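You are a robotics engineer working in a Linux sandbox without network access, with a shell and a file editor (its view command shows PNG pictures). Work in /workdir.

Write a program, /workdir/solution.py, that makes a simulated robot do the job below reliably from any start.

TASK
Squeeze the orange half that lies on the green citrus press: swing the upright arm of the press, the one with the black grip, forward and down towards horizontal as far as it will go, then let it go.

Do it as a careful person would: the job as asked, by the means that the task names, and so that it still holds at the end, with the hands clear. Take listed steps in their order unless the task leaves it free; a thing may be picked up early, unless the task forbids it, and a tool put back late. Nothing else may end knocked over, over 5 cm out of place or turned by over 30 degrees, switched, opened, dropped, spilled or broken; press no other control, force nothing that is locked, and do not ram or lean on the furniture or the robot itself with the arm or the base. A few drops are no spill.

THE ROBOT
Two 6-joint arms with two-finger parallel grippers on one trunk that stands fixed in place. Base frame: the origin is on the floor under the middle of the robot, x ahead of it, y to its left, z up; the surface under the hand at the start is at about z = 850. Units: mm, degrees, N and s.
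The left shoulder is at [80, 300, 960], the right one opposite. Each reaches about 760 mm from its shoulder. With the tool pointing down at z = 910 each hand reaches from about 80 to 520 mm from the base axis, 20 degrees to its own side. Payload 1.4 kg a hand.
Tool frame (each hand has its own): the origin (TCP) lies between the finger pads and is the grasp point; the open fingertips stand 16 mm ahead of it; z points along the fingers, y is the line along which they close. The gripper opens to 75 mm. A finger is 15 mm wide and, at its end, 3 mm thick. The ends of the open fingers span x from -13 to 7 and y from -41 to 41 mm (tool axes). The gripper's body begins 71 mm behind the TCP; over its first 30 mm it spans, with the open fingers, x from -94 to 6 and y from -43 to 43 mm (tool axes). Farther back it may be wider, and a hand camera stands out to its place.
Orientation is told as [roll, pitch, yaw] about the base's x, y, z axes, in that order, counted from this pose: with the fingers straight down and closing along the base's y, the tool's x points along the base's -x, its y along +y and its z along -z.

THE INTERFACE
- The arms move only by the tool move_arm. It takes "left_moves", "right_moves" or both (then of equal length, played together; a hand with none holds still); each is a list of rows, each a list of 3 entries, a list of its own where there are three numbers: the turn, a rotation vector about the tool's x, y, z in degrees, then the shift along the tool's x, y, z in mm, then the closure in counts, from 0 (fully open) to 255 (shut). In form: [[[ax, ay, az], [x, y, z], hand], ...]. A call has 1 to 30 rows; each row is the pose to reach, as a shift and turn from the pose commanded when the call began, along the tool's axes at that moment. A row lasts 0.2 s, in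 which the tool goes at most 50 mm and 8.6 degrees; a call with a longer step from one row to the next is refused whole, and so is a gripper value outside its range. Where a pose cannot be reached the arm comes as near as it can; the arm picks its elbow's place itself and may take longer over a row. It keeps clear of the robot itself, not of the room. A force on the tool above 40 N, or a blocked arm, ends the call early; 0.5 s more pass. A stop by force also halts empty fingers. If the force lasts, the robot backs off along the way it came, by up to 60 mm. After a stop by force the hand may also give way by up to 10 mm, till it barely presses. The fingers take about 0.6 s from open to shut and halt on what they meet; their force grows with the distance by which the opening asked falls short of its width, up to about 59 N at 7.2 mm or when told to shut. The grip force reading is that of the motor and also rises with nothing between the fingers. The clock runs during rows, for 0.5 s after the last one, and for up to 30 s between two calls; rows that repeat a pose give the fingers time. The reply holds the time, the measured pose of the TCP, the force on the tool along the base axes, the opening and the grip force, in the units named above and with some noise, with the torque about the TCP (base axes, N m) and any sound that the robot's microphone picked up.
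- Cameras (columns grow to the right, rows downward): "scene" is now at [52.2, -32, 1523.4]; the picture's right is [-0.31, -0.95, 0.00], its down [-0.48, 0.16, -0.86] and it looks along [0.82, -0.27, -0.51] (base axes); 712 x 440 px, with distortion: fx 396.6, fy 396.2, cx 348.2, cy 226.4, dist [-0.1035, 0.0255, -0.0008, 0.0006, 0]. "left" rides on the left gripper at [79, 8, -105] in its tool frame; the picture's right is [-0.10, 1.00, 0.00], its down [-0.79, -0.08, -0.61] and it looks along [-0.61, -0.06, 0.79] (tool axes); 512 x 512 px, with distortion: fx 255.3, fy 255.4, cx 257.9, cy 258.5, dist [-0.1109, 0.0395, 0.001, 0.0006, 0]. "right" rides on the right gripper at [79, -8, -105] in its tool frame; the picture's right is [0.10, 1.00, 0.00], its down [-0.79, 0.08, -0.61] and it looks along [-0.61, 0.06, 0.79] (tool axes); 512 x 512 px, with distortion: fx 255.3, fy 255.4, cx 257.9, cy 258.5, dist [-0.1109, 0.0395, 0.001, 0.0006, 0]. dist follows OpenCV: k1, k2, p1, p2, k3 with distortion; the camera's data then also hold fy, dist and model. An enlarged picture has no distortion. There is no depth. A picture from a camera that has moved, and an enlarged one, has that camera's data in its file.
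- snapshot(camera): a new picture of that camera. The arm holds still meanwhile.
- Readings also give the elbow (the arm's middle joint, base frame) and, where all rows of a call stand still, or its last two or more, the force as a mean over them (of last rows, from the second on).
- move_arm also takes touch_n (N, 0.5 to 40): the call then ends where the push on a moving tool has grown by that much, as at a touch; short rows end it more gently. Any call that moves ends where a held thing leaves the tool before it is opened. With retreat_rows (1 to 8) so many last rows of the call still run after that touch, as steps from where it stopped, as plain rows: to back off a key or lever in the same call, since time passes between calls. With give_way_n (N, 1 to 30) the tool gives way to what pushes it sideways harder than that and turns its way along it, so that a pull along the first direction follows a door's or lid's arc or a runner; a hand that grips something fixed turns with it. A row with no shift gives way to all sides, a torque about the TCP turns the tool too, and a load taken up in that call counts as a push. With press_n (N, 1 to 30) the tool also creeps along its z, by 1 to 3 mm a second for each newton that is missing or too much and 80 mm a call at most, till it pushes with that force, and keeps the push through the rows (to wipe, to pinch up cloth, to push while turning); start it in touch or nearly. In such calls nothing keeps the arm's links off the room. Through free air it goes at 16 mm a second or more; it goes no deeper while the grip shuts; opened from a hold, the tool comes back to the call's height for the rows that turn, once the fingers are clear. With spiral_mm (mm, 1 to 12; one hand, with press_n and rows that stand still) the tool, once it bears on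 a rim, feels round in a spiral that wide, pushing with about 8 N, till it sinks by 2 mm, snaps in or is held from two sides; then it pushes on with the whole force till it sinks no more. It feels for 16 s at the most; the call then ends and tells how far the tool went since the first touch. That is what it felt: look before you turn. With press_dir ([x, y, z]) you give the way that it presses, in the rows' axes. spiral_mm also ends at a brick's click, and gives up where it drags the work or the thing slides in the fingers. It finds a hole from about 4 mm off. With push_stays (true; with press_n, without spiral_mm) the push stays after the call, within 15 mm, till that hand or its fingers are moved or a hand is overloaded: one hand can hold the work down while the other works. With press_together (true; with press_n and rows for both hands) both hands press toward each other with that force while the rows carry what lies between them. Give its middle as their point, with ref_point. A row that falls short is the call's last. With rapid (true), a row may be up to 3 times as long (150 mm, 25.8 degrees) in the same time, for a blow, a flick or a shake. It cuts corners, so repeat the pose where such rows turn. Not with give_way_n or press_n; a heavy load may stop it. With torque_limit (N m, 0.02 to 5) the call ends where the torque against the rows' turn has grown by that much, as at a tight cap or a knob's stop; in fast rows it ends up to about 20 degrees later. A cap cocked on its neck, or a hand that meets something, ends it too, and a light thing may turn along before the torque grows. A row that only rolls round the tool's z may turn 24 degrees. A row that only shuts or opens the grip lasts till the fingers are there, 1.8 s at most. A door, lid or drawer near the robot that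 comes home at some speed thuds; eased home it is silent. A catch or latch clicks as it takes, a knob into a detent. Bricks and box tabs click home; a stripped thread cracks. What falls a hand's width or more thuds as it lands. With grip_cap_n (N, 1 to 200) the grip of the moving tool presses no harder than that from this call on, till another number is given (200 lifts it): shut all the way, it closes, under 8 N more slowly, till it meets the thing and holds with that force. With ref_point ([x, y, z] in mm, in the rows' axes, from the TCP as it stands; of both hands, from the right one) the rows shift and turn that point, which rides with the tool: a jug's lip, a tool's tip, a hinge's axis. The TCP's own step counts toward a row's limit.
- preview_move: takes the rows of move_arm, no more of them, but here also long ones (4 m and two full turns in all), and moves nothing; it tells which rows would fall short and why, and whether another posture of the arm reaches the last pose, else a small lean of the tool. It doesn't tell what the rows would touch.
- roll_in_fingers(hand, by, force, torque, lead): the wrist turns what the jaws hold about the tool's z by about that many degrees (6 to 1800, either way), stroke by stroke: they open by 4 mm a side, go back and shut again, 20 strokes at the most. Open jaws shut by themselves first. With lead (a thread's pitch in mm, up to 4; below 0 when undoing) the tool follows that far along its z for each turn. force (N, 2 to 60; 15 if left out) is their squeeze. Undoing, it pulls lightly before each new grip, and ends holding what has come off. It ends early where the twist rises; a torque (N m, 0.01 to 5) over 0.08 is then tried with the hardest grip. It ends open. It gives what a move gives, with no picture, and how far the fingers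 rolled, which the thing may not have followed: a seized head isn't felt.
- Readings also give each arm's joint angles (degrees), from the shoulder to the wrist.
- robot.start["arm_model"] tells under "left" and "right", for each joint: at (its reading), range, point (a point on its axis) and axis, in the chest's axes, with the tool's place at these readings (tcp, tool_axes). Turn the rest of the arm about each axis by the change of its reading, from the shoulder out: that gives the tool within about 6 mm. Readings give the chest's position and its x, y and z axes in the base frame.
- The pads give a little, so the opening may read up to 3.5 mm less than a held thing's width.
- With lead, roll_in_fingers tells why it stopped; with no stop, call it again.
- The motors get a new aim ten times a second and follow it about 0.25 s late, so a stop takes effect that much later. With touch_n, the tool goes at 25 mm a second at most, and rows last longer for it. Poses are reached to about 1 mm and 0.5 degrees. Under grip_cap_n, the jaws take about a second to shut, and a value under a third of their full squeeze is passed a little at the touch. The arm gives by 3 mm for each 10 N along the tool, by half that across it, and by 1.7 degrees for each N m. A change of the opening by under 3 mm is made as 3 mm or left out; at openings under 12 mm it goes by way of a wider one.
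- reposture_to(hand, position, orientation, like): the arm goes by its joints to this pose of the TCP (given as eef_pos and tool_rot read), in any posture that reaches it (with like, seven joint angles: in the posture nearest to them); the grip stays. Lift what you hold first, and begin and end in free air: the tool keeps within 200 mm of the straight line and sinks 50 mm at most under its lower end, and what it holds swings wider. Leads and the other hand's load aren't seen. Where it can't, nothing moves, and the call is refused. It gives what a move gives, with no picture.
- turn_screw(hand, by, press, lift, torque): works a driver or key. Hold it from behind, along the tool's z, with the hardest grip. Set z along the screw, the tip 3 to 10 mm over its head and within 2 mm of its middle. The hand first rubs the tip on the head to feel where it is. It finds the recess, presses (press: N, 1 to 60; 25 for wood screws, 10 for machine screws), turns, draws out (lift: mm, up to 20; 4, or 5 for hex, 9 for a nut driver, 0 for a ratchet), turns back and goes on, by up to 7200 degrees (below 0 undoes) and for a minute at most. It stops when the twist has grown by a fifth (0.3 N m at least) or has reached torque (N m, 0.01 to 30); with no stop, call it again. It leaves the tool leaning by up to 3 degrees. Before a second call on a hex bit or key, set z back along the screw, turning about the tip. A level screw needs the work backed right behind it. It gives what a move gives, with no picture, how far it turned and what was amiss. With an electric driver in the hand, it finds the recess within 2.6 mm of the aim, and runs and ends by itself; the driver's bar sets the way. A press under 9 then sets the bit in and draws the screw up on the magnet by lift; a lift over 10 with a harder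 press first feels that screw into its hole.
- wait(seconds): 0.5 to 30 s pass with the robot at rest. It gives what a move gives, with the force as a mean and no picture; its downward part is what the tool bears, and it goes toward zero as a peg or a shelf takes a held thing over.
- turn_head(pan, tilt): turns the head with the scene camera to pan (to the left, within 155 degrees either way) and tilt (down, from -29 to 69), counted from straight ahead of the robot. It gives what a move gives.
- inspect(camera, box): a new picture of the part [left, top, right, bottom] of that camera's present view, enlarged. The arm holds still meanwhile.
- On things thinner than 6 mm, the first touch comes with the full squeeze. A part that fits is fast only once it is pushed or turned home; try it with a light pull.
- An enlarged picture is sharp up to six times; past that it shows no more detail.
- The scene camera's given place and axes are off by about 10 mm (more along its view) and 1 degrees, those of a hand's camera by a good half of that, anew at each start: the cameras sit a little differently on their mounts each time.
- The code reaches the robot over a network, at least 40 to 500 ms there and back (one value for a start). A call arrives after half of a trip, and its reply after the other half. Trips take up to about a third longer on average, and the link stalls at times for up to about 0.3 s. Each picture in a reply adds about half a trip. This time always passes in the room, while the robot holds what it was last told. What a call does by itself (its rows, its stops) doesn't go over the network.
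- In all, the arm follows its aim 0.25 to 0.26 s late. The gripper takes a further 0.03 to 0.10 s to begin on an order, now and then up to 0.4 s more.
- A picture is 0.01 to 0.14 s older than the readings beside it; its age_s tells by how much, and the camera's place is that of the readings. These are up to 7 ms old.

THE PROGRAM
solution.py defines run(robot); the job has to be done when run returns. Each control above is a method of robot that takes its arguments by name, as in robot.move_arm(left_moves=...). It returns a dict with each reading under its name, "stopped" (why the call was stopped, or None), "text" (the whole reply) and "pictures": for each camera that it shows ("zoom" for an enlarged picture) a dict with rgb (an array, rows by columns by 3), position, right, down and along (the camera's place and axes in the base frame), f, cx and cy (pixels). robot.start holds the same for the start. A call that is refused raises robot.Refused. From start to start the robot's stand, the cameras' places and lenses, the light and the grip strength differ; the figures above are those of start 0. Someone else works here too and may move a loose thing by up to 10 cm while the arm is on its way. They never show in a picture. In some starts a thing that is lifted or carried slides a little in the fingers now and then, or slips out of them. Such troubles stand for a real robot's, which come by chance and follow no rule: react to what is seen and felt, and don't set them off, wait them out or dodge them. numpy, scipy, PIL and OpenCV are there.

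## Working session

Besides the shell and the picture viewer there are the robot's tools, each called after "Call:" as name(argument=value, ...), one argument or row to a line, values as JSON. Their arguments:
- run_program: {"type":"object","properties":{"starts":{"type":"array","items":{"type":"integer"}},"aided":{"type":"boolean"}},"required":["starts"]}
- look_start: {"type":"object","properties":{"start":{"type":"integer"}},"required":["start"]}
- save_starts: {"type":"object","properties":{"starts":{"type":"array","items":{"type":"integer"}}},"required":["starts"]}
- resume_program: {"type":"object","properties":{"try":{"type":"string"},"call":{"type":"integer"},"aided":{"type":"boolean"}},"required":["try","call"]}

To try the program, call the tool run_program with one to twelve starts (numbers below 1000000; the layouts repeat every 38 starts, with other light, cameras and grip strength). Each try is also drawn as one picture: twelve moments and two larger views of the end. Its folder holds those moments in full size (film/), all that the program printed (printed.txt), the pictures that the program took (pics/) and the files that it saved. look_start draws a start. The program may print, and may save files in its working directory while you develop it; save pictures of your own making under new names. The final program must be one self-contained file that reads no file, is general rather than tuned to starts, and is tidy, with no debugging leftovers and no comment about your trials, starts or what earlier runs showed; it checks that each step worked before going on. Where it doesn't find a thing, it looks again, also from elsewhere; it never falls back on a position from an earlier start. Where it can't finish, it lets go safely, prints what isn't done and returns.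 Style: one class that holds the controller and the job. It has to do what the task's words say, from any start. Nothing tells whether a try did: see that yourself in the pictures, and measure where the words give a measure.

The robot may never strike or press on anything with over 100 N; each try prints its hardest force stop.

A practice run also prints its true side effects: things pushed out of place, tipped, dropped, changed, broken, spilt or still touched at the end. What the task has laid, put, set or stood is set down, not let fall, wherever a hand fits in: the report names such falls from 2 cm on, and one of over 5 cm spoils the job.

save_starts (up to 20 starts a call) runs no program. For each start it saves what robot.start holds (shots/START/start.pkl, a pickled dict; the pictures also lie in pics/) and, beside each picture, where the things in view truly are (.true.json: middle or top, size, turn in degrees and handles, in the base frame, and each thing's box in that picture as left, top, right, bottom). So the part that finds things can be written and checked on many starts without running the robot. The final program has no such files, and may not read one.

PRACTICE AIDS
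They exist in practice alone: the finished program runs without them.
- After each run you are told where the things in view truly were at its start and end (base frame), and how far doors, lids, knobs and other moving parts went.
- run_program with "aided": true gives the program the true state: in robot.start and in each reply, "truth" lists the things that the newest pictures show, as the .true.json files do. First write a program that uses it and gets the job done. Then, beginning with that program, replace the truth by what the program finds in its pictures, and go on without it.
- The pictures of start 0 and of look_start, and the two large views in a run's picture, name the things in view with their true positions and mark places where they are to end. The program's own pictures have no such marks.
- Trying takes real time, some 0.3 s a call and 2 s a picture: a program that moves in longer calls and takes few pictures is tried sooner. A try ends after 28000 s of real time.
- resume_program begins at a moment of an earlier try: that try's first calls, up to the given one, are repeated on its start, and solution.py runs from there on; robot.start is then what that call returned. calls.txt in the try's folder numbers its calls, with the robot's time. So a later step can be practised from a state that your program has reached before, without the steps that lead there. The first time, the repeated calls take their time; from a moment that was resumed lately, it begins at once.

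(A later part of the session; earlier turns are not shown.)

View /workdir/m0.png

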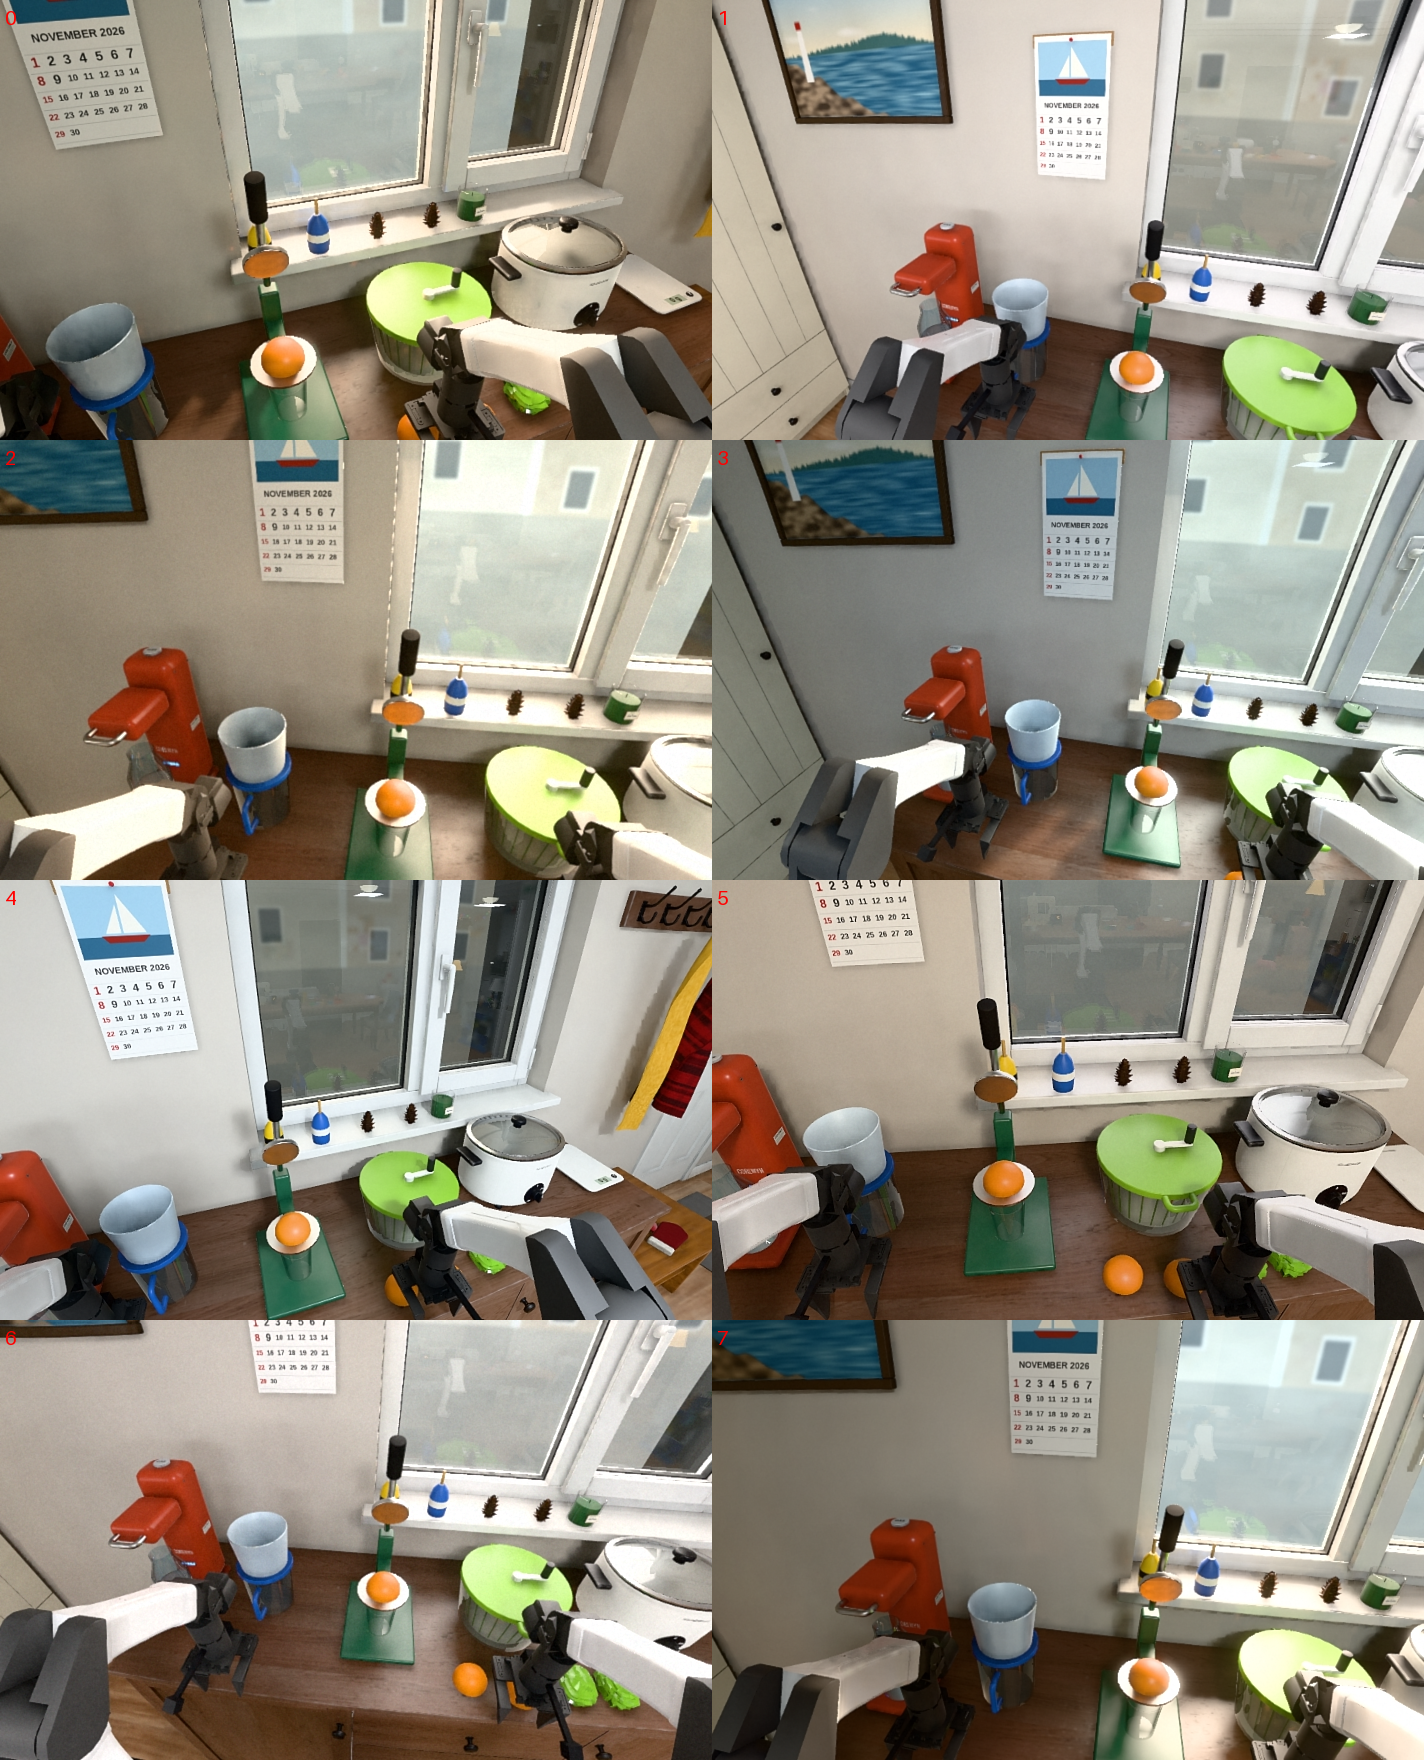

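View /workdir/m8.png

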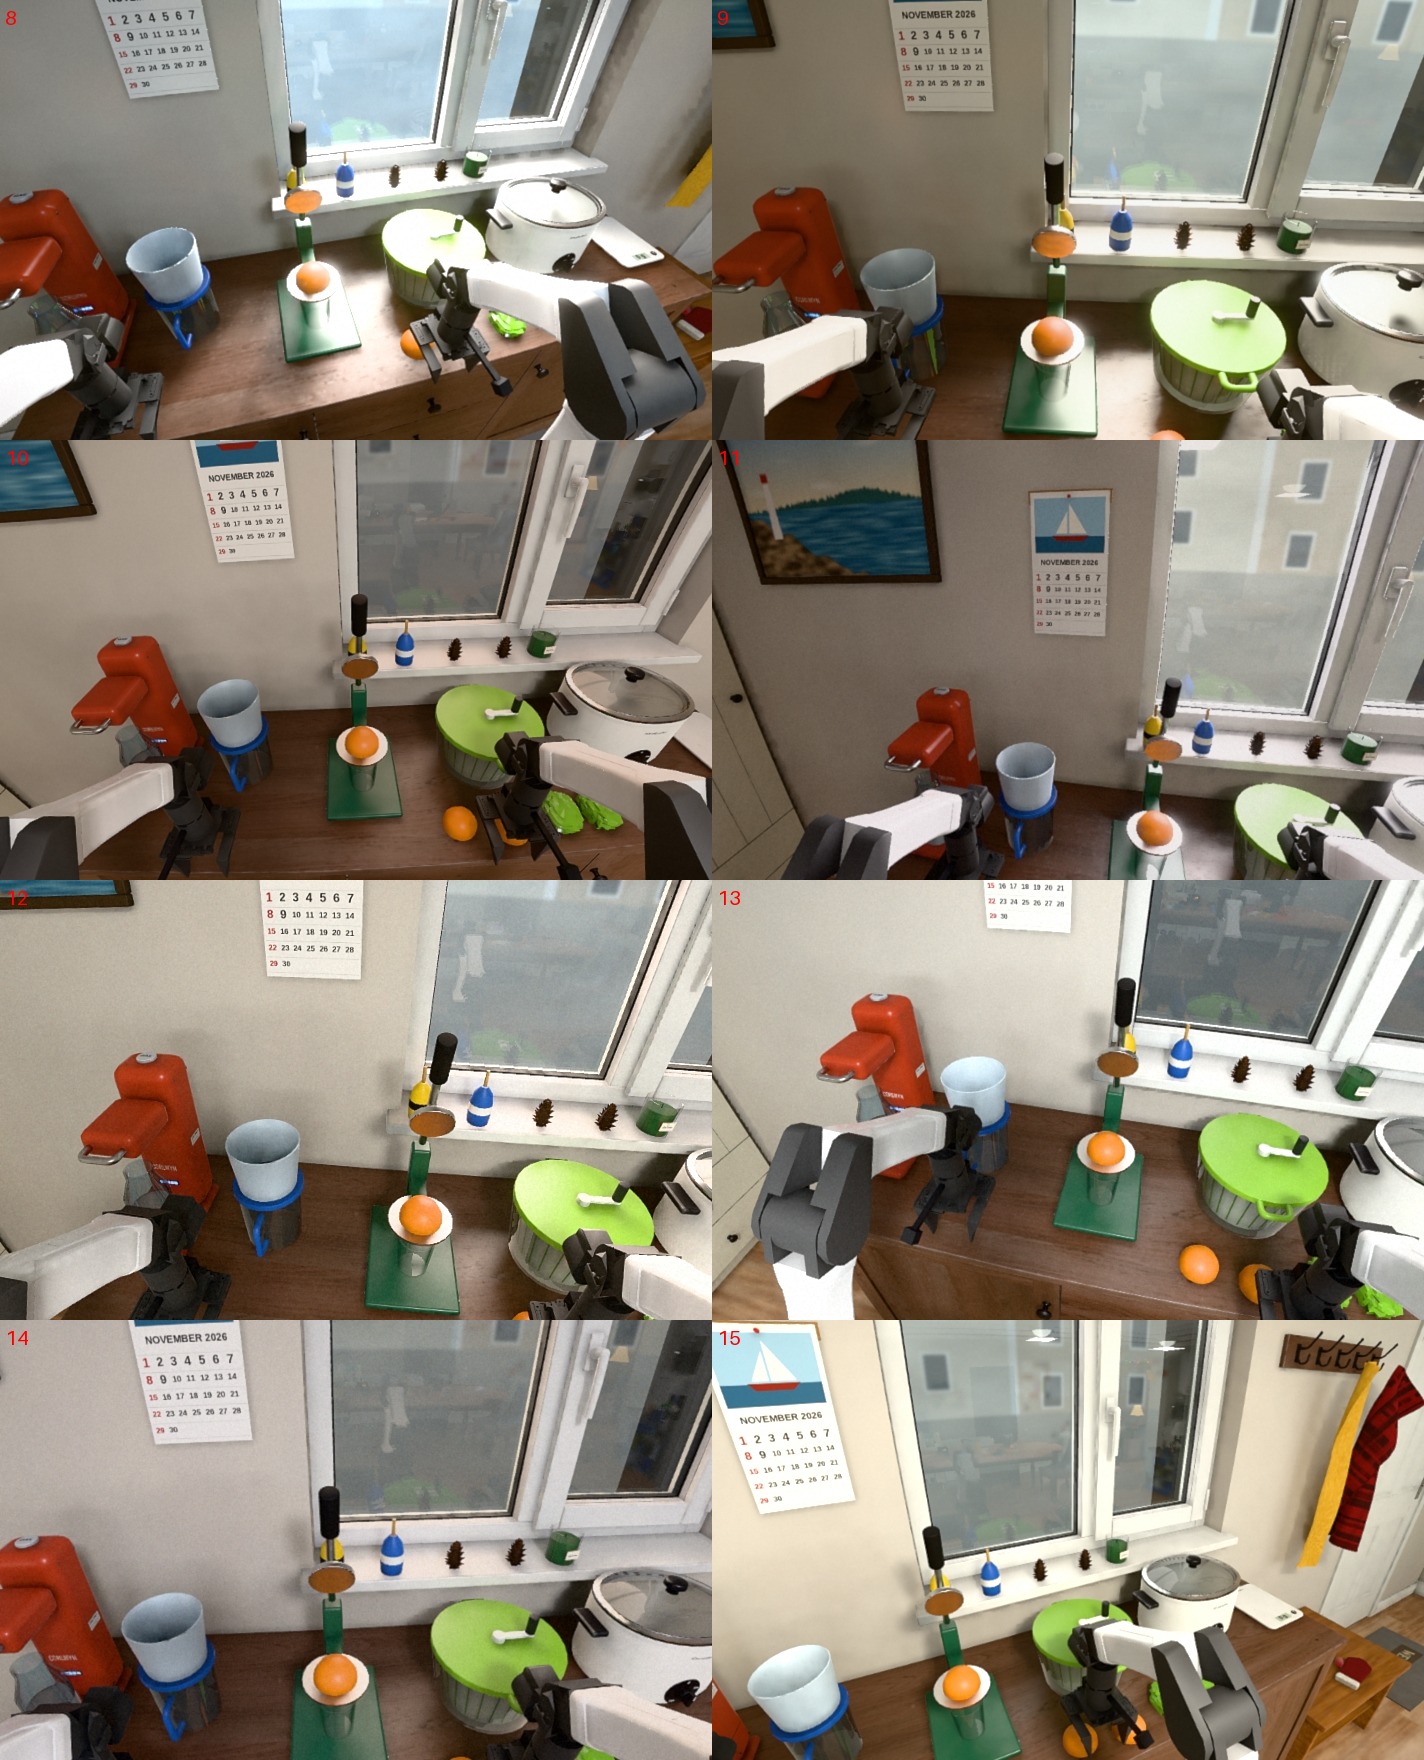

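```bash
cd /workdir; cat > solution.py <<'E'
import numpy as np, pickle
def run(robot):
    print([t for t in robot.start['truth'] if 'citrus' in t['name']])
    r=robot.turn_head(pan=-7,tilt=38)
    print(r['text'])
    print(r['pictures'].keys())
    r=robot.snapshot(camera='scene')
    print(r['text'])
    r=robot.inspect(camera='scene',box=[280,90,440,250])
    print({k:v for k,v in r['pictures']['zoom'].items() if k!='rgb'}, r['pictures']['zoom']['rgb'].shape)
    r=robot.inspect(camera='scene',box=[260,200,460,400])
    r=robot.preview_move(right_moves=[[[0,0,0],[0,0,-300],0]])
    print(r['text']); print(r.keys())
E
```

```text
(no output)
```

Call:
run_program(
  starts=[0],
  aided=true,
)

```text
start 0: the program ran to its end; ended at 2 s after 5 calls; force stops 0; side effects: none; picture: runs/003_start0/film.png
truly, at the start (base frame, mm): citrus press lever middle [566.0, -65.0, 1215.0], turned to -0.0 degrees (shut 0.0, open 71.0); orange half middle [400.0, -270.0, 868.0], turned 180.0 degrees; orange half middle [380.0, -380.0, 868.0], turned 180.0 degrees; filter carafe middle [558.0, 220.0, 915.0], turned 180.0 degrees; soda carafe middle [520.0, 440.0, 960.0], turned -180.0 degrees; lettuce leaf middle [400.0, -500.0, 867.0], turned 180.0 degrees; water filter funnel middle [580.0, 220.0, 1015.0], turned 180.0 degrees; top sideboard drawer middle [486.0, -300.0, 667.0], slid to 0.0 (shut 0.0, open 368.0); spinner basket middle [580.0, -370.0, 900.0], turned to 0.0 degrees (shut 0.0, open 360.0); salad spinner middle [591.0, -370.0, 917.0], turned -90.0 degrees; spinner lid middle [577.0, -370.0, 989.0], turned to -0.0 degrees (shut 0.0, open 100.0); soda maker middle [570.0, 440.0, 1030.0], turned -90.0 degrees; juice glass middle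 [513.0, -65.0, 908.0], turned -180.0 degrees; salad spinner crank middle [580.0, -407.0, 1016.0], turned to 0.0 degrees (shut 0.0, open 360.0); orange half middle [513.0, -65.0, 1018.0], turned -180.0 degrees; citrus press middle [543.0, -65.0, 957.0], turned -90.0 degrees
truly, at the end (base frame, mm): citrus press lever middle [566.0, -65.0, 1215.0], turned to -0.0 degrees (shut 0.0, open 71.0); orange half middle [400.0, -270.0, 868.0], turned 180.0 degrees; orange half middle [380.0, -380.0, 868.0], turned 180.0 degrees; filter carafe middle [558.0, 220.0, 915.0], turned 180.0 degrees; soda carafe middle [520.0, 440.0, 960.0], turned -180.0 degrees; lettuce leaf middle [400.0, -500.0, 867.0], turned 180.0 degrees; water filter funnel middle [580.0, 220.0, 1015.0], turned 180.0 degrees; top sideboard drawer middle [486.0, -300.0, 667.0], slid to 0.0 (shut 0.0, open 368.0); spinner basket middle [580.0, -370.0, 900.0], turned to 0.0 degrees (shut 0.0, open 360.0); salad spinner middle [591.0, -370.0, 917.0], turned -90.0 degrees; spinner lid middle [577.0, -370.0, 989.0], turned to -0.0 degrees (shut 0.0, open 100.0); soda maker middle [570.0, 440.0, 1030.0], turned -90.0 degrees; lettuce leaf middle [400.0, -590.0, 867.0], turned -180.0 degrees; juice glass middle [513.0, -65.0, 908.0], turned -180.0 degrees; soda maker head middle [527.0, 440.0, 1135.0], slid to 0.4 (shut 0.0, open 50.0); salad spinner crank middle [580.0, -407.0, 1016.0], turned to 0.0 degrees (shut 0.0, open 360.0)
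truly, parts that move: citrus press lever turns from 0 (shut) to 71 (open) degrees: -0 at the start, -0 to -0 on the way, -0 at the end; top sideboard drawer slides from 0 (shut) to 368 (open) mm: 0 at the start, 0 to 0 on the way, 0 at the end; spinner basket turns from 0 (shut) to 360 (open) degrees: 0 at the start, 0 to 0 on the way, 0 at the end; spinner lid turns from 0 (shut) to 100 (open) degrees: -0 at the start, -0 to -0 on the way, -0 at the end; salad spinner crank turns from 0 (shut) to 360 (open) degrees: 0 at the start, 0 to 0 on the way, 0 at the end; soda maker head slides from 0 (shut) to 50 (open) mm: 0.4 at the start, 0.4 to 0.4 on the way, 0.4 at the end
[{'name': 'citrus press lever', 'centre': [566.0, -65.0, 1215.0], 'moves': 'turns', 'axis': [0.0, -1.0, 0.0], 'pivot': [630.0, -65.0, 1074.0], 'now': -0.0, 'shut_open': [0.0, 71.0]}, {'name': 'citrus press', 'centre': [543.0, -65.0, 957.0], 'size': [170.0, 240.0, 215.0], 'yaw': -90.0, 'tilt': 0, 'foot_top_z': [850.0, 1065.0]}]
time_s: 1.2
left_eef_pos: [397.1, 301.5, 875.0]
left_tool_rot: [-0.4, -0.2, 0.1]
left_force: [-0.1, 0.7, 0.3]
left_moment: [0.0, 0.04, 0.01]
left_grip_width: 75.0
left_finger_force: 0.1
left_joint angles: [-0.4, 27.3, 0.0, 94.8, 57.7, 89.6, -0.3]
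left_elbow: [201.1, 301.1, 1195.0]
right_eef_pos: [306.2, -299.4, 884.1]
right_tool_rot: [-0.2, -0.2, 0.5]
right_force: [-0.5, 1.0, -0.2]
right_moment: [-0.01, -0.01, -0.02]
right_grip_width: 75.0
right_finger_force: 0.1
right_joint angles: [0.3, 8.0, 0.0, 118.4, 53.5, 90.2, -0.2]
right_elbow: [117.1, -300.1, 1221.2]
chest position: [-0.0, 0.0, 959.9]
chest axes: [[1.0, 0.0, 0.0], [0.0, 1.0, 0.0], [0.0, 0.0, 1.0]]
head pan, tilt: [-7.1, 38.1]
dict_keys([])
taken
{'position': array([  51.4,  -12.1, 1509.8]), 'right': array([-0.1236, -0.9923,  0.    ]), 'down': array([-0.6118,  0.0762, -0.7873]), 'along': array([ 0.7813, -0.0973, -0.6165]), 'f': 1079.8, 'cx': 323.2, 'cy': 377.8, 'age_s': 0.045} (443, 712, 3)
right hand would fall short: row 1 (row 1: joint 4 at its end (1 is at the shoulder); short by 150.0 mm and 0.0 degrees; no clear posture reaches the last pose from here)
dict_keys(['stopped', 'text', 'right hand would fall short', 'truth', 'pictures'])
```

```bash
cd /workdir; ls -R runs/003_start0; cat runs/003_start0/calls.txt
```

```text
runs/003_start0:
calls.txt
film
film.png
pics
printed.txt
solution.py

runs/003_start0/film:
00_0s.png
01_0s.png
02_0s.png
03_1s.png
04_1s.png
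05_1s.png
06_1s.png
07_1s.png
08_1s.png
09_2s.png
10_2s.png
11_2s.png

runs/003_start0/pics:
000_left.json
000_left.png
000_right.json
000_right.png
000_scene.json
000_scene.png
002_scene.json
002_scene.png
003_zoom.json
003_zoom.png
004_zoom.json
004_zoom.png
1 1.2 s turn_head
2 1.3 s snapshot
3 1.4 s inspect
4 1.6 s inspect
5 1.7 s preview_move
```

View /workdir/runs/003_start0/film.png

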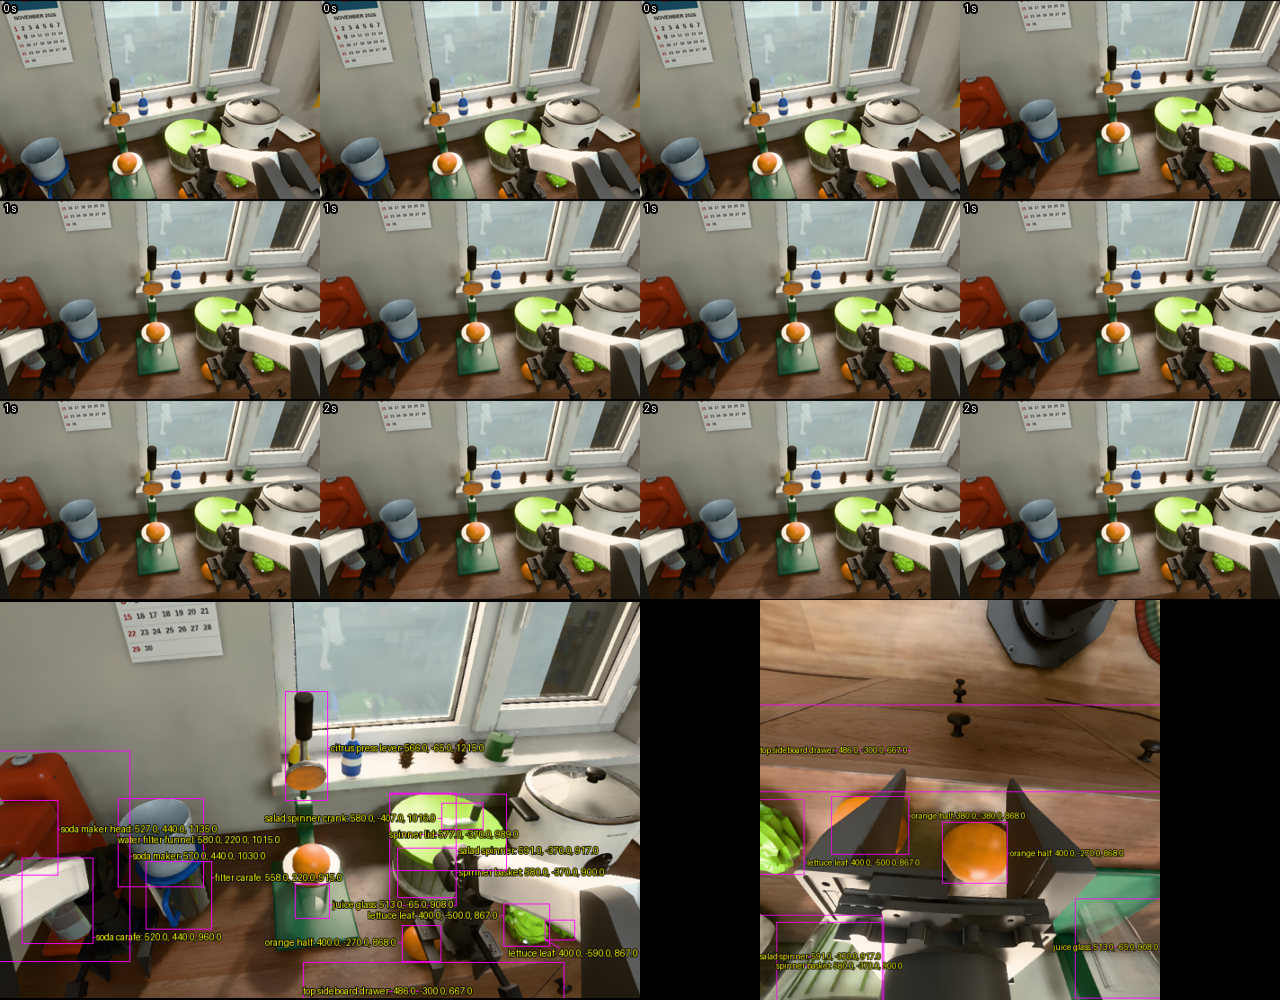

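View /workdir/runs/003_start0/pics/003_zoom.png

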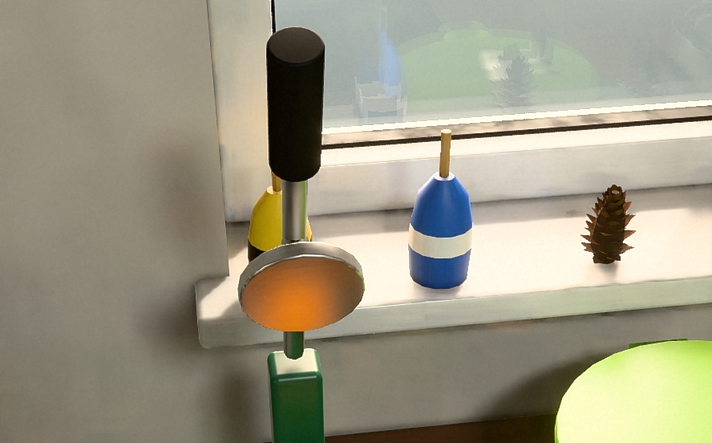

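View /workdir/runs/003_start0/pics/004_zoom.png

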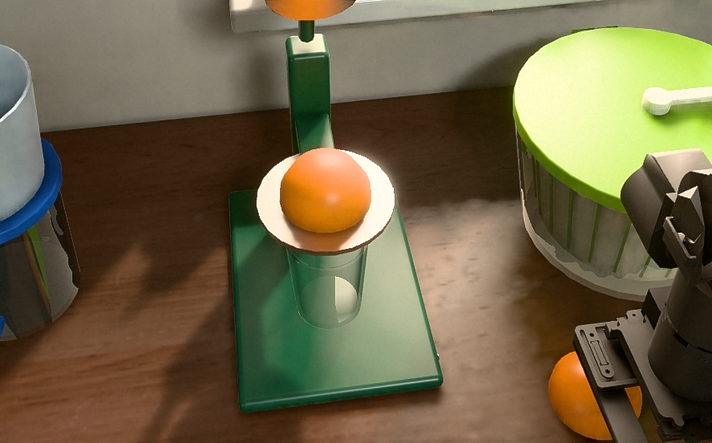

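```bash
cd /workdir; cat > kin.py <<'E'
import numpy as np, pickle
from scipy.spatial.transform import Rotation as Rot
from scipy.optimize import least_squares
class Arm:
    def __init__(s,m,chest=(0,0,959.9)):
        s.at=np.array(m['at']); s.rng=np.array(m['range']); s.pt=np.array(m['point'])+chest; s.ax=np.array(m['axis'])
        s.tcp=np.array(m['tcp'])+chest; s.R=np.array(m['tool_axes']).T
        s.idx=[0,1,3,4,5,6]
    def fk(s,q,pts=False):
        R=np.eye(3); t=np.zeros(3); P=[]
        for k,i in enumerate(s.idx):
            P.append(R@s.pt[i]+t)
            r=Rot.from_rotvec(s.ax[i]/np.linalg.norm(s.ax[i])*np.radians(q[k]-s.at[i])).as_matrix()
            t=t+R@(s.pt[i]-r@s.pt[i]); R=R@r
        if pts: return np.array(P+[R@s.tcp+t])
        return R@s.tcp+t, R@s.R
    def ik(s,p,R,q0=None):
        lo,hi=s.rng[s.idx].T
        if q0 is None: q0=s.at[s.idx]
        def f(q):
            a,b=s.fk(q); return np.r_[a-p, 200*Rot.from_matrix(b@R.T).as_rotvec()]
        r=least_squares(f,np.clip(q0,lo+1e-3,hi-1e-3),bounds=(lo,hi))
        return r.x, np.linalg.norm(r.fun), np.min(np.minimum(r.x-lo,hi-r.x))
st=pickle.load(open('shots/0/start.pkl','rb'))
RA=Arm(st['arm_model']['right']); LA=Arm(st['arm_model']['left'])
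E
cat > opt.py <<'E'
from kin import *
np.set_printoptions(precision=0,suppress=True,linewidth=200)
# rigid grasps: tool z = combination ; lever frame: u along lever (outwards), t tangent (direction of motion), w hinge (+y)
def frame(th):
    a=np.radians(19+th); u=np.array([-np.sin(a),0,np.cos(a)]); t=np.array([-np.cos(a),0,-np.sin(a)]); return u,t,np.array([0,1,0.])
for az in (30,45,60,75,90):   # 0: from front, 90: from right side
  for el in (0,20,40,60):
    for sgn in (1,-1):
      out=[]
      for piv in ([630,-65,1074],[680,35,1074],[630,-15,1074],[680,-65,1074]):
        q=None; worst=0; mm=1e9
        for th in (0,18,36,54,73):
            u,t,w=frame(th); p=np.array(piv)+255*u
            h=-np.cos(np.radians(az))*t+np.sin(np.radians(az))*w
            z=np.cos(np.radians(el))*h-np.sin(np.radians(el))*u
            y=np.cross(u,z)*sgn; y/=np.linalg.norm(y); x=np.cross(y,z)
            q,e,m=RA.ik(p,np.c_[x,y,z],q); worst=max(worst,e); mm=min(mm,m)
        out.append((round(worst),round(mm)))
      print(az,el,sgn,out)
E
python3 opt.py
```

```text
30 0 1 [(158, 0), (147, 0), (154, 0), (161, 0)]
30 0 -1 [(200, 0), (188, 0), (236, 0), (221, 0)]
30 20 1 [(118, 0), (160, 0), (118, 0), (292, 0)]
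30 20 -1 [(230, 0), (205, 0), (228, 0), (212, 0)]
30 40 1 [(76, 0), (80, 0), (77, 0), (75, 0)]
30 40 -1 [(279, 0), (249, 0), (275, 0), (261, 0)]
30 60 1 [(96, 0), (132, 0), (105, 0), (112, 0)]
30 60 -1 [(176, 0), (204, 0), (191, 0), (181, 0)]
45 0 1 [(119, 0), (104, 0), (112, 0), (121, 0)]
45 0 -1 [(156, 0), (170, 0), (190, 0), (172, 0)]
45 20 1 [(85, 0), (254, 0), (282, 0), (151, 0)]
45 20 -1 [(189, 0), (174, 0), (188, 0), (170, 0)]
45 40 1 [(51, 0), (85, 0), (57, 0), (66, 0)]
45 40 -1 [(243, 0), (213, 0), (241, 0), (224, 0)]
45 60 1 [(99, 0), (135, 0), (108, 0), (116, 0)]
45 60 -1 [(136, 0), (173, 0), (152, 0), (146, 0)]
60 0 1 [(76, 0), (58, 0), (67, 0), (77, 0)]
60 0 -1 [(112, 0), (150, 0), (141, 0), (126, 0)]
60 20 1 [(137, 0), (226, 0), (257, 0), (122, 0)]
60 20 -1 [(145, 0), (176, 0), (147, 0), (127, 0)]
60 40 1 [(61, 0), (94, 0), (67, 0), (78, 0)]
60 40 -1 [(207, 0), (133, 0), (206, 0), (187, 0)]
60 60 1 [(106, 0), (140, 7), (114, 1), (122, 3)]
60 60 -1 [(105, 0), (148, 0), (121, 0), (119, 0)]
75 0 1 [(30, 0), (31, 0), (21, 0), (30, 0)]
75 0 -1 [(79, 0), (133, 0), (96, 0), (103, 0)]
75 20 1 [(102, 0), (200, 0), (232, 0), (56, 0)]
75 20 -1 [(101, 0), (116, 0), (148, 0), (122, 0)]
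75 40 1 [(77, 7), (109, 11), (82, 7), (95, 7)]
75 40 -1 [(174, 0), (117, 0), (82, 0), (90, 0)]
75 60 1 [(115, 10), (148, 12), (122, 12), (131, 12)]
75 60 -1 [(90, 0), (133, 0), (103, 0), (109, 0)]
90 0 1 [(17, 7), (58, 12), (24, 12), (42, 7)]
90 0 -1 [(61, 0), (126, 0), (78, 0), (95, 0)]
90 20 1 [(63, 12), (92, 12), (66, 12), (81, 12)]
90 20 -1 [(58, 0), (113, 0), (152, 0), (88, 0)]
90 40 1 [(98, 10), (127, 12), (102, 12), (116, 12)]
90 40 -1 [(75, 0), (118, 0), (83, 0), (99, 0)]
90 60 1 [(126, 6), (159, 12), (133, 11), (143, 12)]
90 60 -1 [(100, 0), (135, 0), (106, 0), (120, 0)]
```

```bash
cd /workdir; cat > opt2.py <<'E'
from kin import *
import sys
np.set_printoptions(precision=0,suppress=True,linewidth=200)
def frame(th):
    a=np.radians(19+th); u=np.array([-np.sin(a),0,np.cos(a)]); t=np.array([-np.cos(a),0,-np.sin(a)]); return u,t,np.array([0,1,0.])
print(RA.pt, RA.tcp)
for piv in ([680,-65,1074],[680,-35,1074]):
 for th in (0,25,50,73):
  print('piv',piv,'th',th)
  AZ=(0,15,30,45,60,75,90,105,120,135,150,180)
  print('    '+' '.join('%6d'%a for a in AZ))
  for el in (-45,-30,-15,0,15,30,45,60):
    row=[]
    for az in AZ:
            u,t,w=frame(th); p=np.array(piv)+250*u
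            h=-np.cos(np.radians(az))*t+np.sin(np.radians(az))*w
            z=np.cos(np.radians(el))*h-np.sin(np.radians(el))*u
            y=np.cross(u,z); y/=np.linalg.norm(y); x=np.cross(y,z)
            q,e,m=RA.ik(p,np.c_[x,y,z],[20,50,80,-30,90,0])
            row.append('   .%2d'%m if e<1 else ' (%3d)'%e)
    print('%3d '%el+' '.join(row))
E
python3 opt2.py
```

```text
[[  60. -300.  919.]
 [  80. -300.  960.]
 [  80. -300.  960.]
 [ 117. -300. 1221.]
 [ 350. -299. 1124.]
 [ 389. -298. 1051.]
 [ 350. -299. 1015.]] [ 306. -300.  884.]
piv [680, -65, 1074] th 0
         0     15     30     45     60     75     90    105    120    135    150    180
-45    . 0    . 1    . 2    . 2    . 5  ( 17)  ( 49)  ( 83)  (116)  (149)  (180)  (246)
-30    .15    .18    .20    .21    .20  (  6)  ( 43)  ( 82)  (122)  (162)  (211)  (294)
-15    .37    .42    .45    .47    .39    .18  ( 36)  ( 75)  (114)  (154)  (199)  (292)
  0    .57    .67    .66    .57    .38  ( 14)  ( 40)  ( 70)  (107)  (150)  (197)  (293)
 15    .29    .38    .34  (  3)  ( 21)  ( 43)  ( 69)  ( 93)  (122)  (161)  (204)  (296)
 30  ( 33)  ( 29)  ( 31)  ( 39)  ( 54)  ( 73)  ( 98)  (126)  (152)  (183)  (229)  (292)
 45  ( 72)  ( 68)  ( 70)  ( 76)  ( 87)  (102)  (121)  (143)  (167)  (191)  (214)  (268)
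 60  (111)  (108)  (109)  (113)  (120)  (129)  (141)  (154)  (167)  (181)  (194)  (242)
piv [680, -65, 1074] th 25
         0     15     30     45     60     75     90    105    120    135    150    180
-45  (126)  (113)  (103)  ( 96)  ( 92)  ( 46)  ( 58)  ( 84)  (116)  (150)  (186)  (265)
-30  ( 85)  ( 70)  ( 58)  ( 50)  ( 46)  ( 48)  ( 29)  ( 61)  (100)  (141)  (186)  (271)
-15  ( 42)  ( 26)  ( 13)  (  3)    . 0  (  2)  ( 14)  ( 39)  ( 85)  (131)  (179)  (275)
  0    . 0    . 9    .17    .25    .35    .22    . 7  ( 31)  ( 80)  (126)  (171)  (251)
 15    .26    .35    .44    .55    .48    .33    .23  ( 31)  ( 72)  (112)  (150)  (225)
 30    .48    .64    .72    .76    .61    .49    .21  ( 31)  ( 63)  ( 95)  (127)  (197)
 45    .48    .61    .75    .67    .55    .36  (  9)  ( 32)  ( 55)  ( 78)  (103)  (169)
 60    .40    .43    .41    .35    .11  ( 10)  ( 22)  ( 35)  ( 49)  ( 62)  ( 78)  (142)
piv [680, -65, 1074] th 50
         0     15     30     45     60     75     90    105    120    135    150    180
-45  (237)  (213)  (189)  (166)  (145)  (128)  (117)  (121)  (139)  (160)  (183)  (237)
-30  (200)  (176)  (152)  (127)  (103)  ( 83)  ( 69)  ( 78)  (104)  (132)  (156)  (212)
-15  (159)  (136)  (112)  ( 87)  ( 61)  ( 39)  ( 21)  ( 40)  ( 76)  (102)  (128)  (184)
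  0  (117)  ( 95)  ( 72)  ( 46)  ( 20)    . 5    . 9  ( 13)  ( 46)  ( 73)  ( 98)  (155)
 15  ( 73)  ( 54)  ( 31)  (  7)    .14    .35    .28    .10  ( 17)  ( 45)  ( 69)  (125)
 30  ( 29)  ( 12)    . 5    .20    .39    .49    .38    .20    . 4  ( 19)  ( 44)  ( 97)
 45    .10    .20    .31    .43    .47    .52    .39    .25    .12    . 0  ( 26)  ( 74)
 60    .41    .50    .53    .54    .58    .53    .41    .28    .16    . 5  ( 15)  ( 62)
piv [680, -65, 1074] th 73
         0     15     30     45     60     75     90    105    120    135    150    180
-45  (274)  (239)  (204)  (171)  (141)  (121)  (114)  (121)  (142)  (163)  (161)  (160)
-30  (286)  (243)  (199)  (155)  (114)  ( 80)  ( 67)  ( 81)  (114)  (134)  (134)  (131)
-15  (263)  (228)  (186)  (141)  ( 95)  ( 50)  ( 20)  ( 51)  ( 85)  (105)  (108)  (102)
  0  (224)  (196)  (161)  (120)  ( 76)  ( 30)    . 9  ( 23)  ( 56)  ( 77)  ( 85)  ( 77)
 15  (182)  (159)  (130)  ( 95)  ( 56)  ( 13)    .26    . 2  ( 29)  ( 53)  ( 65)  ( 62)
 30  (138)  (121)  ( 97)  ( 68)  ( 35)    . 0    .26    .10  (  6)  ( 33)  ( 50)  ( 57)
 45  ( 93)  ( 80)  ( 62)  ( 40)  ( 15)    . 9    .26    .14    . 2  ( 20)  ( 41)  ( 58)
 60  ( 47)  ( 39)  ( 27)  ( 12)    . 3    .16    .26    .15    . 4  ( 17)  ( 41)  ( 65)
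piv [680, -35, 1074] th 0
         0     15     30     45     60     75     90    105    120    135    150    180
-45    . 2    . 3    . 4    . 5    . 9  ( 18)  ( 50)  ( 83)  (117)  (150)  (181)  (244)
-30    .16    .20    .22    .23    .24  (  6)  ( 43)  ( 81)  (121)  (161)  (206)  (289)
-15    .38    .43    .47    .49    .41  (  1)  ( 36)  ( 74)  (112)  (151)  (194)  (286)
  0    .54    .62    .61    .53    .32  ( 17)  ( 44)  ( 73)  (106)  (147)  (193)  (287)
 15  (  3)    .26    .21  (  8)  ( 24)  ( 46)  ( 72)  ( 98)  (123)  (159)  (201)  (291)
 30  ( 40)  ( 35)  ( 36)  ( 44)  ( 57)  ( 76)  (100)  (127)  (158)  (183)  (218)  (292)
 45  ( 78)  ( 74)  ( 75)  ( 81)  ( 91)  (105)  (124)  (145)  (168)  (193)  (216)  (268)
 60  (117)  (114)  (115)  (118)  (124)  (133)  (144)  (157)  (171)  (185)  (198)  (243)
piv [680, -35, 1074] th 25
         0     15     30     45     60     75     90    105    120    135    150    180
-45  ( 54)  (109)  ( 97)  ( 88)  ( 83)  ( 33)  ( 47)  ( 74)  (107)  (143)  (179)  (256)
-30  ( 83)  ( 67)  ( 54)  ( 43)  ( 38)  ( 38)  ( 16)  ( 52)  ( 92)  (132)  (176)  (261)
-15  ( 42)  ( 25)  ( 10)    . 0    . 5    . 6  (  2)  ( 29)  ( 75)  (123)  (171)  (267)
  0    . 0    . 9    .18    .27    .38    .25    .11  ( 27)  ( 76)  (122)  (167)  (248)
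 15    .25    .34    .44    .55    .52    .37    .27  ( 30)  ( 71)  (110)  (148)  (223)
 30    .45    .61    .72    .80    .65    .53    .11  ( 32)  ( 65)  ( 96)  (127)  (196)
 45    .44    .57    .71    .66    .54    .35  ( 13)  ( 35)  ( 59)  ( 81)  (104)  (168)
 60    .24    .32    .31    .19  (  6)  ( 15)  ( 27)  ( 40)  ( 54)  ( 67)  ( 81)  (141)
piv [680, -35, 1074] th 50
         0     15     30     45     60     75     90    105    120    135    150    180
-45  (234)  (208)  (182)  (158)  (136)  (118)  (106)  (109)  (127)  (149)  (174)  (231)
-30  (198)  (173)  (146)  (120)  ( 95)  ( 73)  ( 58)  ( 66)  ( 93)  (121)  (147)  (207)
-15  (159)  (134)  (108)  ( 81)  ( 54)  ( 29)  ( 11)  ( 30)  ( 65)  ( 91)  (119)  (180)
  0  (117)  ( 95)  ( 69)  ( 42)  ( 14)    .13    .13  (  2)  ( 35)  ( 62)  ( 91)  (152)
 15  ( 74)  ( 54)  ( 30)  (  4)    .16    .40    .33    .15  (  6)  ( 34)  ( 62)  (122)
 30  ( 31)  ( 13)    . 5    .20    .39    .51    .39    .23    . 8  (  9)  ( 35)  ( 94)
 45    . 8    .18    .30    .43    .50    .52    .40    .27    .14    . 3  ( 17)  ( 69)
 60    .37    .46    .54    .59    .61    .54    .42    .30    .19    . 7  (  7)  ( 56)
piv [680, -35, 1074] th 73
         0     15     30     45     60     75     90    105    120    135    150    180
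-45  (265)  (231)  (195)  (161)  (131)  (109)  (102)  (110)  (132)  (153)  (151)  (155)
-30  (280)  (236)  (192)  (148)  (106)  ( 69)  ( 55)  ( 71)  (104)  (123)  (124)  (126)
-15  (260)  (223)  (180)  (135)  ( 88)  ( 43)  (  7)  ( 43)  ( 76)  ( 94)  ( 98)  ( 98)
  0  (224)  (194)  (157)  (115)  ( 70)  ( 24)    .14  ( 15)  ( 47)  ( 68)  ( 75)  ( 71)
 15  (182)  (158)  (128)  ( 92)  ( 52)  (  8)    .26    . 5  ( 21)  ( 44)  ( 56)  ( 54)
 30  (139)  (120)  ( 96)  ( 66)  ( 32)    . 2    .26    .12    . 0  ( 25)  ( 41)  ( 49)
 45  ( 93)  ( 80)  ( 62)  ( 39)  ( 13)    .10    .26    .15    . 4  ( 14)  ( 34)  ( 50)
 60  ( 47)  ( 39)  ( 26)  ( 11)    . 3    .17    .26    .15    . 5  ( 12)  ( 35)  ( 59)
```

```bash
cd /workdir; cat > base.py <<'E'
import numpy as np
from scipy.spatial.transform import Rotation as Rot
from scipy.optimize import least_squares
UP=np.array([0,0,1.])
def unit(v): v=np.asarray(v,float); return v/np.linalg.norm(v)
class Ctl:
    def __init__(s,robot,side):
        s.robot=robot; s.side=side; s.last=robot.start; s.hand=0; s.sync()
    def pose(s):
        r=s.last
        return np.array(r[s.side+'_eef_pos']), Rot.from_euler('xyz',r[s.side+'_tool_rot'],degrees=True).as_matrix()@np.diag([-1.,1,-1])
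    def sync(s): s.p,s.R=s.pose()
    def show(s,tag=''):
        r=s.last; print(tag,'t',r['time_s'],r['stopped'],*[(k[len(s.side)+1:],r[k]) for k in r if k.startswith(s.side+'_') and 'elbow' not in k],{k:r[k] for k in r if 'sound' in k or 'heard' in k})
    def play(s,poses,**kw):
        for i in range(0,len(poses),30):
            part=poses[i:i+30]
            rows=[[np.degrees(Rot.from_matrix(s.R.T@R).as_rotvec()).tolist(),(s.R.T@(p-s.p)).tolist(),s.hand] for p,R in part]
            s.last=s.robot.move_arm(**{s.side+'_moves':rows},**kw)
            if s.last['stopped']: s.sync(); return False
            s.p,s.R=part[-1]
        return True
    def line(s,p,R,step=30,turn=6,**kw):
        rv=Rot.from_matrix(s.R.T@R).as_rotvec()
        n=int(max(1,np.ceil(np.linalg.norm(p-s.p)/step),np.ceil(np.degrees(np.linalg.norm(rv))/turn)))
        return s.play([(s.p+(p-s.p)*k/n, s.R@Rot.from_rotvec(rv*k/n).as_matrix()) for k in range(1,n+1)],**kw)
def aim(z,xhint=-UP):
    z=unit(z); x=unit(xhint-z*(xhint@z)); return np.c_[x,np.cross(z,x),z]
def direction(az,el):
    a,e=np.radians([az,el]); return np.array([np.cos(a)*np.cos(e),np.sin(a)*np.cos(e),np.sin(e)])
E
cat base.py > solution.py; cat >> solution.py <<'E'
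def run(robot):
    c=Ctl(robot,'right')
    L=[t for t in robot.start['truth'] if t['name']=='citrus press lever'][0]; piv=np.array(L['pivot'])
    robot.turn_head(pan=-7,tilt=30)
    c.line(c.p+[0,0,110],c.R); c.show('up')
    print(c.last['text'], c.last['pictures'].keys())
    c.line(np.array([380,-300,1150.]),aim(direction(0,-30))); c.show('fw')
    c.line(np.array([430,-270,1200.]),aim(direction(50,-25))); c.show('v1')
    robot.snapshot(camera='right')
    c.line(np.array([530,-280,1200.]),aim(direction(75,-20))); c.show('v2')
    robot.snapshot(camera='right')
    robot.snapshot(camera='scene')
    c.line(np.array([380,-180,1220.]),aim(direction(35,-25))); c.show('v3')
    robot.snapshot(camera='right')
E
```

```text
(no output)
```

Call:
run_program(
  starts=[0],
  aided=true,
)

```text
start 0: the program ran to its end; ended at 11 s after 10 calls; force stops 0; side effects: none; picture: runs/004_start0/film.png
truly, at the start (base frame, mm): citrus press lever middle [566.0, -65.0, 1215.0], turned to -0.0 degrees (shut 0.0, open 71.0); orange half middle [400.0, -270.0, 868.0], turned 180.0 degrees; orange half middle [380.0, -380.0, 868.0], turned 180.0 degrees; filter carafe middle [558.0, 220.0, 915.0], turned 180.0 degrees; soda carafe middle [520.0, 440.0, 960.0], turned -180.0 degrees; lettuce leaf middle [400.0, -500.0, 867.0], turned 180.0 degrees; water filter funnel middle [580.0, 220.0, 1015.0], turned 180.0 degrees; top sideboard drawer middle [486.0, -300.0, 667.0], slid to 0.0 (shut 0.0, open 368.0); spinner basket middle [580.0, -370.0, 900.0], turned to 0.0 degrees (shut 0.0, open 360.0); salad spinner middle [591.0, -370.0, 917.0], turned -90.0 degrees; spinner lid middle [577.0, -370.0, 989.0], turned to -0.0 degrees (shut 0.0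, open 100.0); soda maker middle [570.0, 440.0, 1030.0], turned -90.0 degrees; juice glass middle [513.0, -65.0, 908.0], turned -180.0 degrees; salad spinner crank middle [580.0, -407.0, 1016.0], turned to 0.0 degrees (shut 0.0, open 360.0); orange half middle [513.0, -65.0, 1018.0], turned -180.0 degrees; citrus press middle [543.0, -65.0, 957.0], turned -90.0 degrees
truly, at the end (base frame, mm): citrus press lever middle [566.0, -65.0, 1215.0], turned to -0.0 degrees (shut 0.0, open 71.0); filter carafe middle [558.0, 220.0, 915.0], turned 180.0 degrees; soda carafe middle [520.0, 440.0, 960.0], turned -180.0 degrees; water filter funnel middle [580.0, 220.0, 1015.0], turned 180.0 degrees; orange half middle [513.0, -65.0, 1018.0], turned -180.0 degrees; soda maker middle [570.0, 440.0, 1030.0], turned -90.0 degrees; soda maker head middle [527.0, 440.0, 1135.0], slid to 0.4 (shut 0.0, open 50.0); juice glass middle [513.0, -65.0, 908.0], turned -180.0 degrees; orange half middle [400.0, -270.0, 868.0], turned 180.0 degrees; citrus press middle [543.0, -65.0, 957.0], turned -90.0 degrees; spinner lid middle [577.0, -370.0, 989.0], turned to -0.0 degrees (shut 0.0, open 100.0); orange half middle [380.0, -380.0, 868.0], turned 180.0 degrees; soda maker gas button middle [635.0, 440.0, 1214.0], slid to -0.0 (shut 0.0, open 3.0)
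truly, parts that move: citrus press lever turns from 0 (shut) to 71 (open) degrees: -0 at the start, -0 to -0 on the way, -0 at the end; top sideboard drawer slides from 0 (shut) to 368 (open) mm: 0 at the start, 0 to 0 on the way, 0 at the end; spinner basket turns from 0 (shut) to 360 (open) degrees: 0 at the start, 0 to 0 on the way, 0 at the end; spinner lid turns from 0 (shut) to 100 (open) degrees: -0 at the start, -0 to -0 on the way, -0 at the end; salad spinner crank turns from 0 (shut) to 360 (open) degrees: 0 at the start, 0 to 0 on the way, 0 at the end; soda maker head slides from 0 (shut) to 50 (open) mm: 0.4 at the start, 0.4 to 0.4 on the way, 0.4 at the end; soda maker gas button slides from 0 (shut) to 3 (open) mm: -0 at the start, -0 to -0 on the way, -0 at the end
up t 2.6 None ('eef_pos', [305.6, -299.1, 989.7]) ('tool_rot', [-0.2, 0.5, 0.6]) ('force', [0.0, 0.8, -2.5]) ('moment', [0.0, -0.05, 0.05]) ('grip_width', 75.0) ('finger_force', 0.1) ('joint angles', [0.4, 4.2, 0.0, 98.1, 78.2, 90.2, -0.2]) {}
time_s: 2.6
left_eef_pos: [397.1, 301.5, 875.0]
left_tool_rot: [-0.4, -0.2, 0.1]
left_force: [-0.5, 0.2, -0.3]
left_moment: [0.0, 0.0, -0.03]
left_grip_width: 75.0
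left_finger_force: 0.0
left_joint angles: [-0.4, 27.3, 0.0, 94.8, 57.7, 89.6, -0.3]
left_elbow: [201.1, 301.1, 1195.0]
right_eef_pos: [305.6, -299.1, 989.7]
right_tool_rot: [-0.2, 0.5, 0.6]
right_force: [0.0, 0.8, -2.5]
right_moment: [0.0, -0.05, 0.05]
right_grip_width: 75.0
right_finger_force: 0.1
right_joint angles: [0.4, 4.2, 0.0, 98.1, 78.2, 90.2, -0.2]
right_elbow: [99.1, -299.9, 1223.1]
right joints allow a turn about the tool's z of: [120.0, -120.0]
chest position: [-0.0, 0.0, 959.9]
chest axes: [[1.0, 0.0, 0.0], [0.0, 1.0, 0.0], [0.0, 0.0, 1.0]]
head pan, tilt: [-7.0, 30.1] dict_keys([])
fw t 5.2 None ('eef_pos', [378.8, -299.0, 1149.4]) ('tool_rot', [0.0, -59.7, 0.1]) ('force', [1.8, 1.1, 3.6]) ('moment', [-0.04, 0.11, 0.01]) ('grip_width', 75.0) ('finger_force', 0.0) ('joint angles', [0.2, -25.4, 0.0, 103.3, 42.5, 90.0, 0.0]) {}
v1 t 7.6 None ('eef_pos', [429.3, -269.7, 1199.3]) ('tool_rot', [-0.6, -64.7, 50.4]) ('force', [-2.9, 3.1, -5.0]) ('moment', [-0.05, -0.06, -0.08]) ('grip_width', 75.0) ('finger_force', 0.0) ('joint angles', [-13.8, 2.6, 0.0, 67.5, 66.6, 36.0, -40.8]) {}
v2 t 8.9 None ('eef_pos', [470.8, -273.1, 1200.8]) ('tool_rot', [-0.4, -66.8, 60.7]) ('force', [-2.4, 2.4, -2.7]) ('moment', [-0.03, -0.01, -0.05]) ('grip_width', 75.0) ('finger_force', 0.1) ('joint angles', [-14.8, 25.1, 0.0, 36.0, 87.9, 27.4, -56.1]) {}
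v3 t 11.2 None ('eef_pos', [354.2, -138.7, 1214.7]) ('tool_rot', [-3.9, -62.5, 24.3]) ('force', [-1.1, -2.1, -4.5]) ('moment', [0.02, -0.05, 0.1]) ('grip_width', 75.0) ('finger_force', 0.0) ('joint angles', [34.5, -16.5, 0.0, 83.1, 51.7, 103.0, 4.8]) {}
```

```bash
cd /workdir; cat > mont.py <<'E'
import sys,glob
from PIL import Image, ImageDraw
out=sys.argv[1]; cols=int(sys.argv[2]); fs=sys.argv[3:]
ims=[Image.open(f).convert('RGB') for f in fs]
w=max(i.width for i in ims); h=max(i.height for i in ims)
M=Image.new('RGB',(w*cols,h*((len(ims)+cols-1)//cols)))
for k,(i,f) in enumerate(zip(ims,fs)):
    ImageDraw.Draw(i).text((3,3),f[-32:],fill=(255,0,255),font_size=14); M.paste(i,((k%cols)*w,(k//cols)*h))
M.save(out)
E
ls runs/004_start0/pics; python3 mont.py v.png 2 $(ls runs/004_start0/pics/*.png | grep -v 000_)
```

```text
000_left.json
000_left.png
000_right.json
000_right.png
000_scene.json
000_scene.png
006_right.json
006_right.png
008_right.json
008_right.png
009_scene.json
009_scene.png
011_right.json
011_right.png
```

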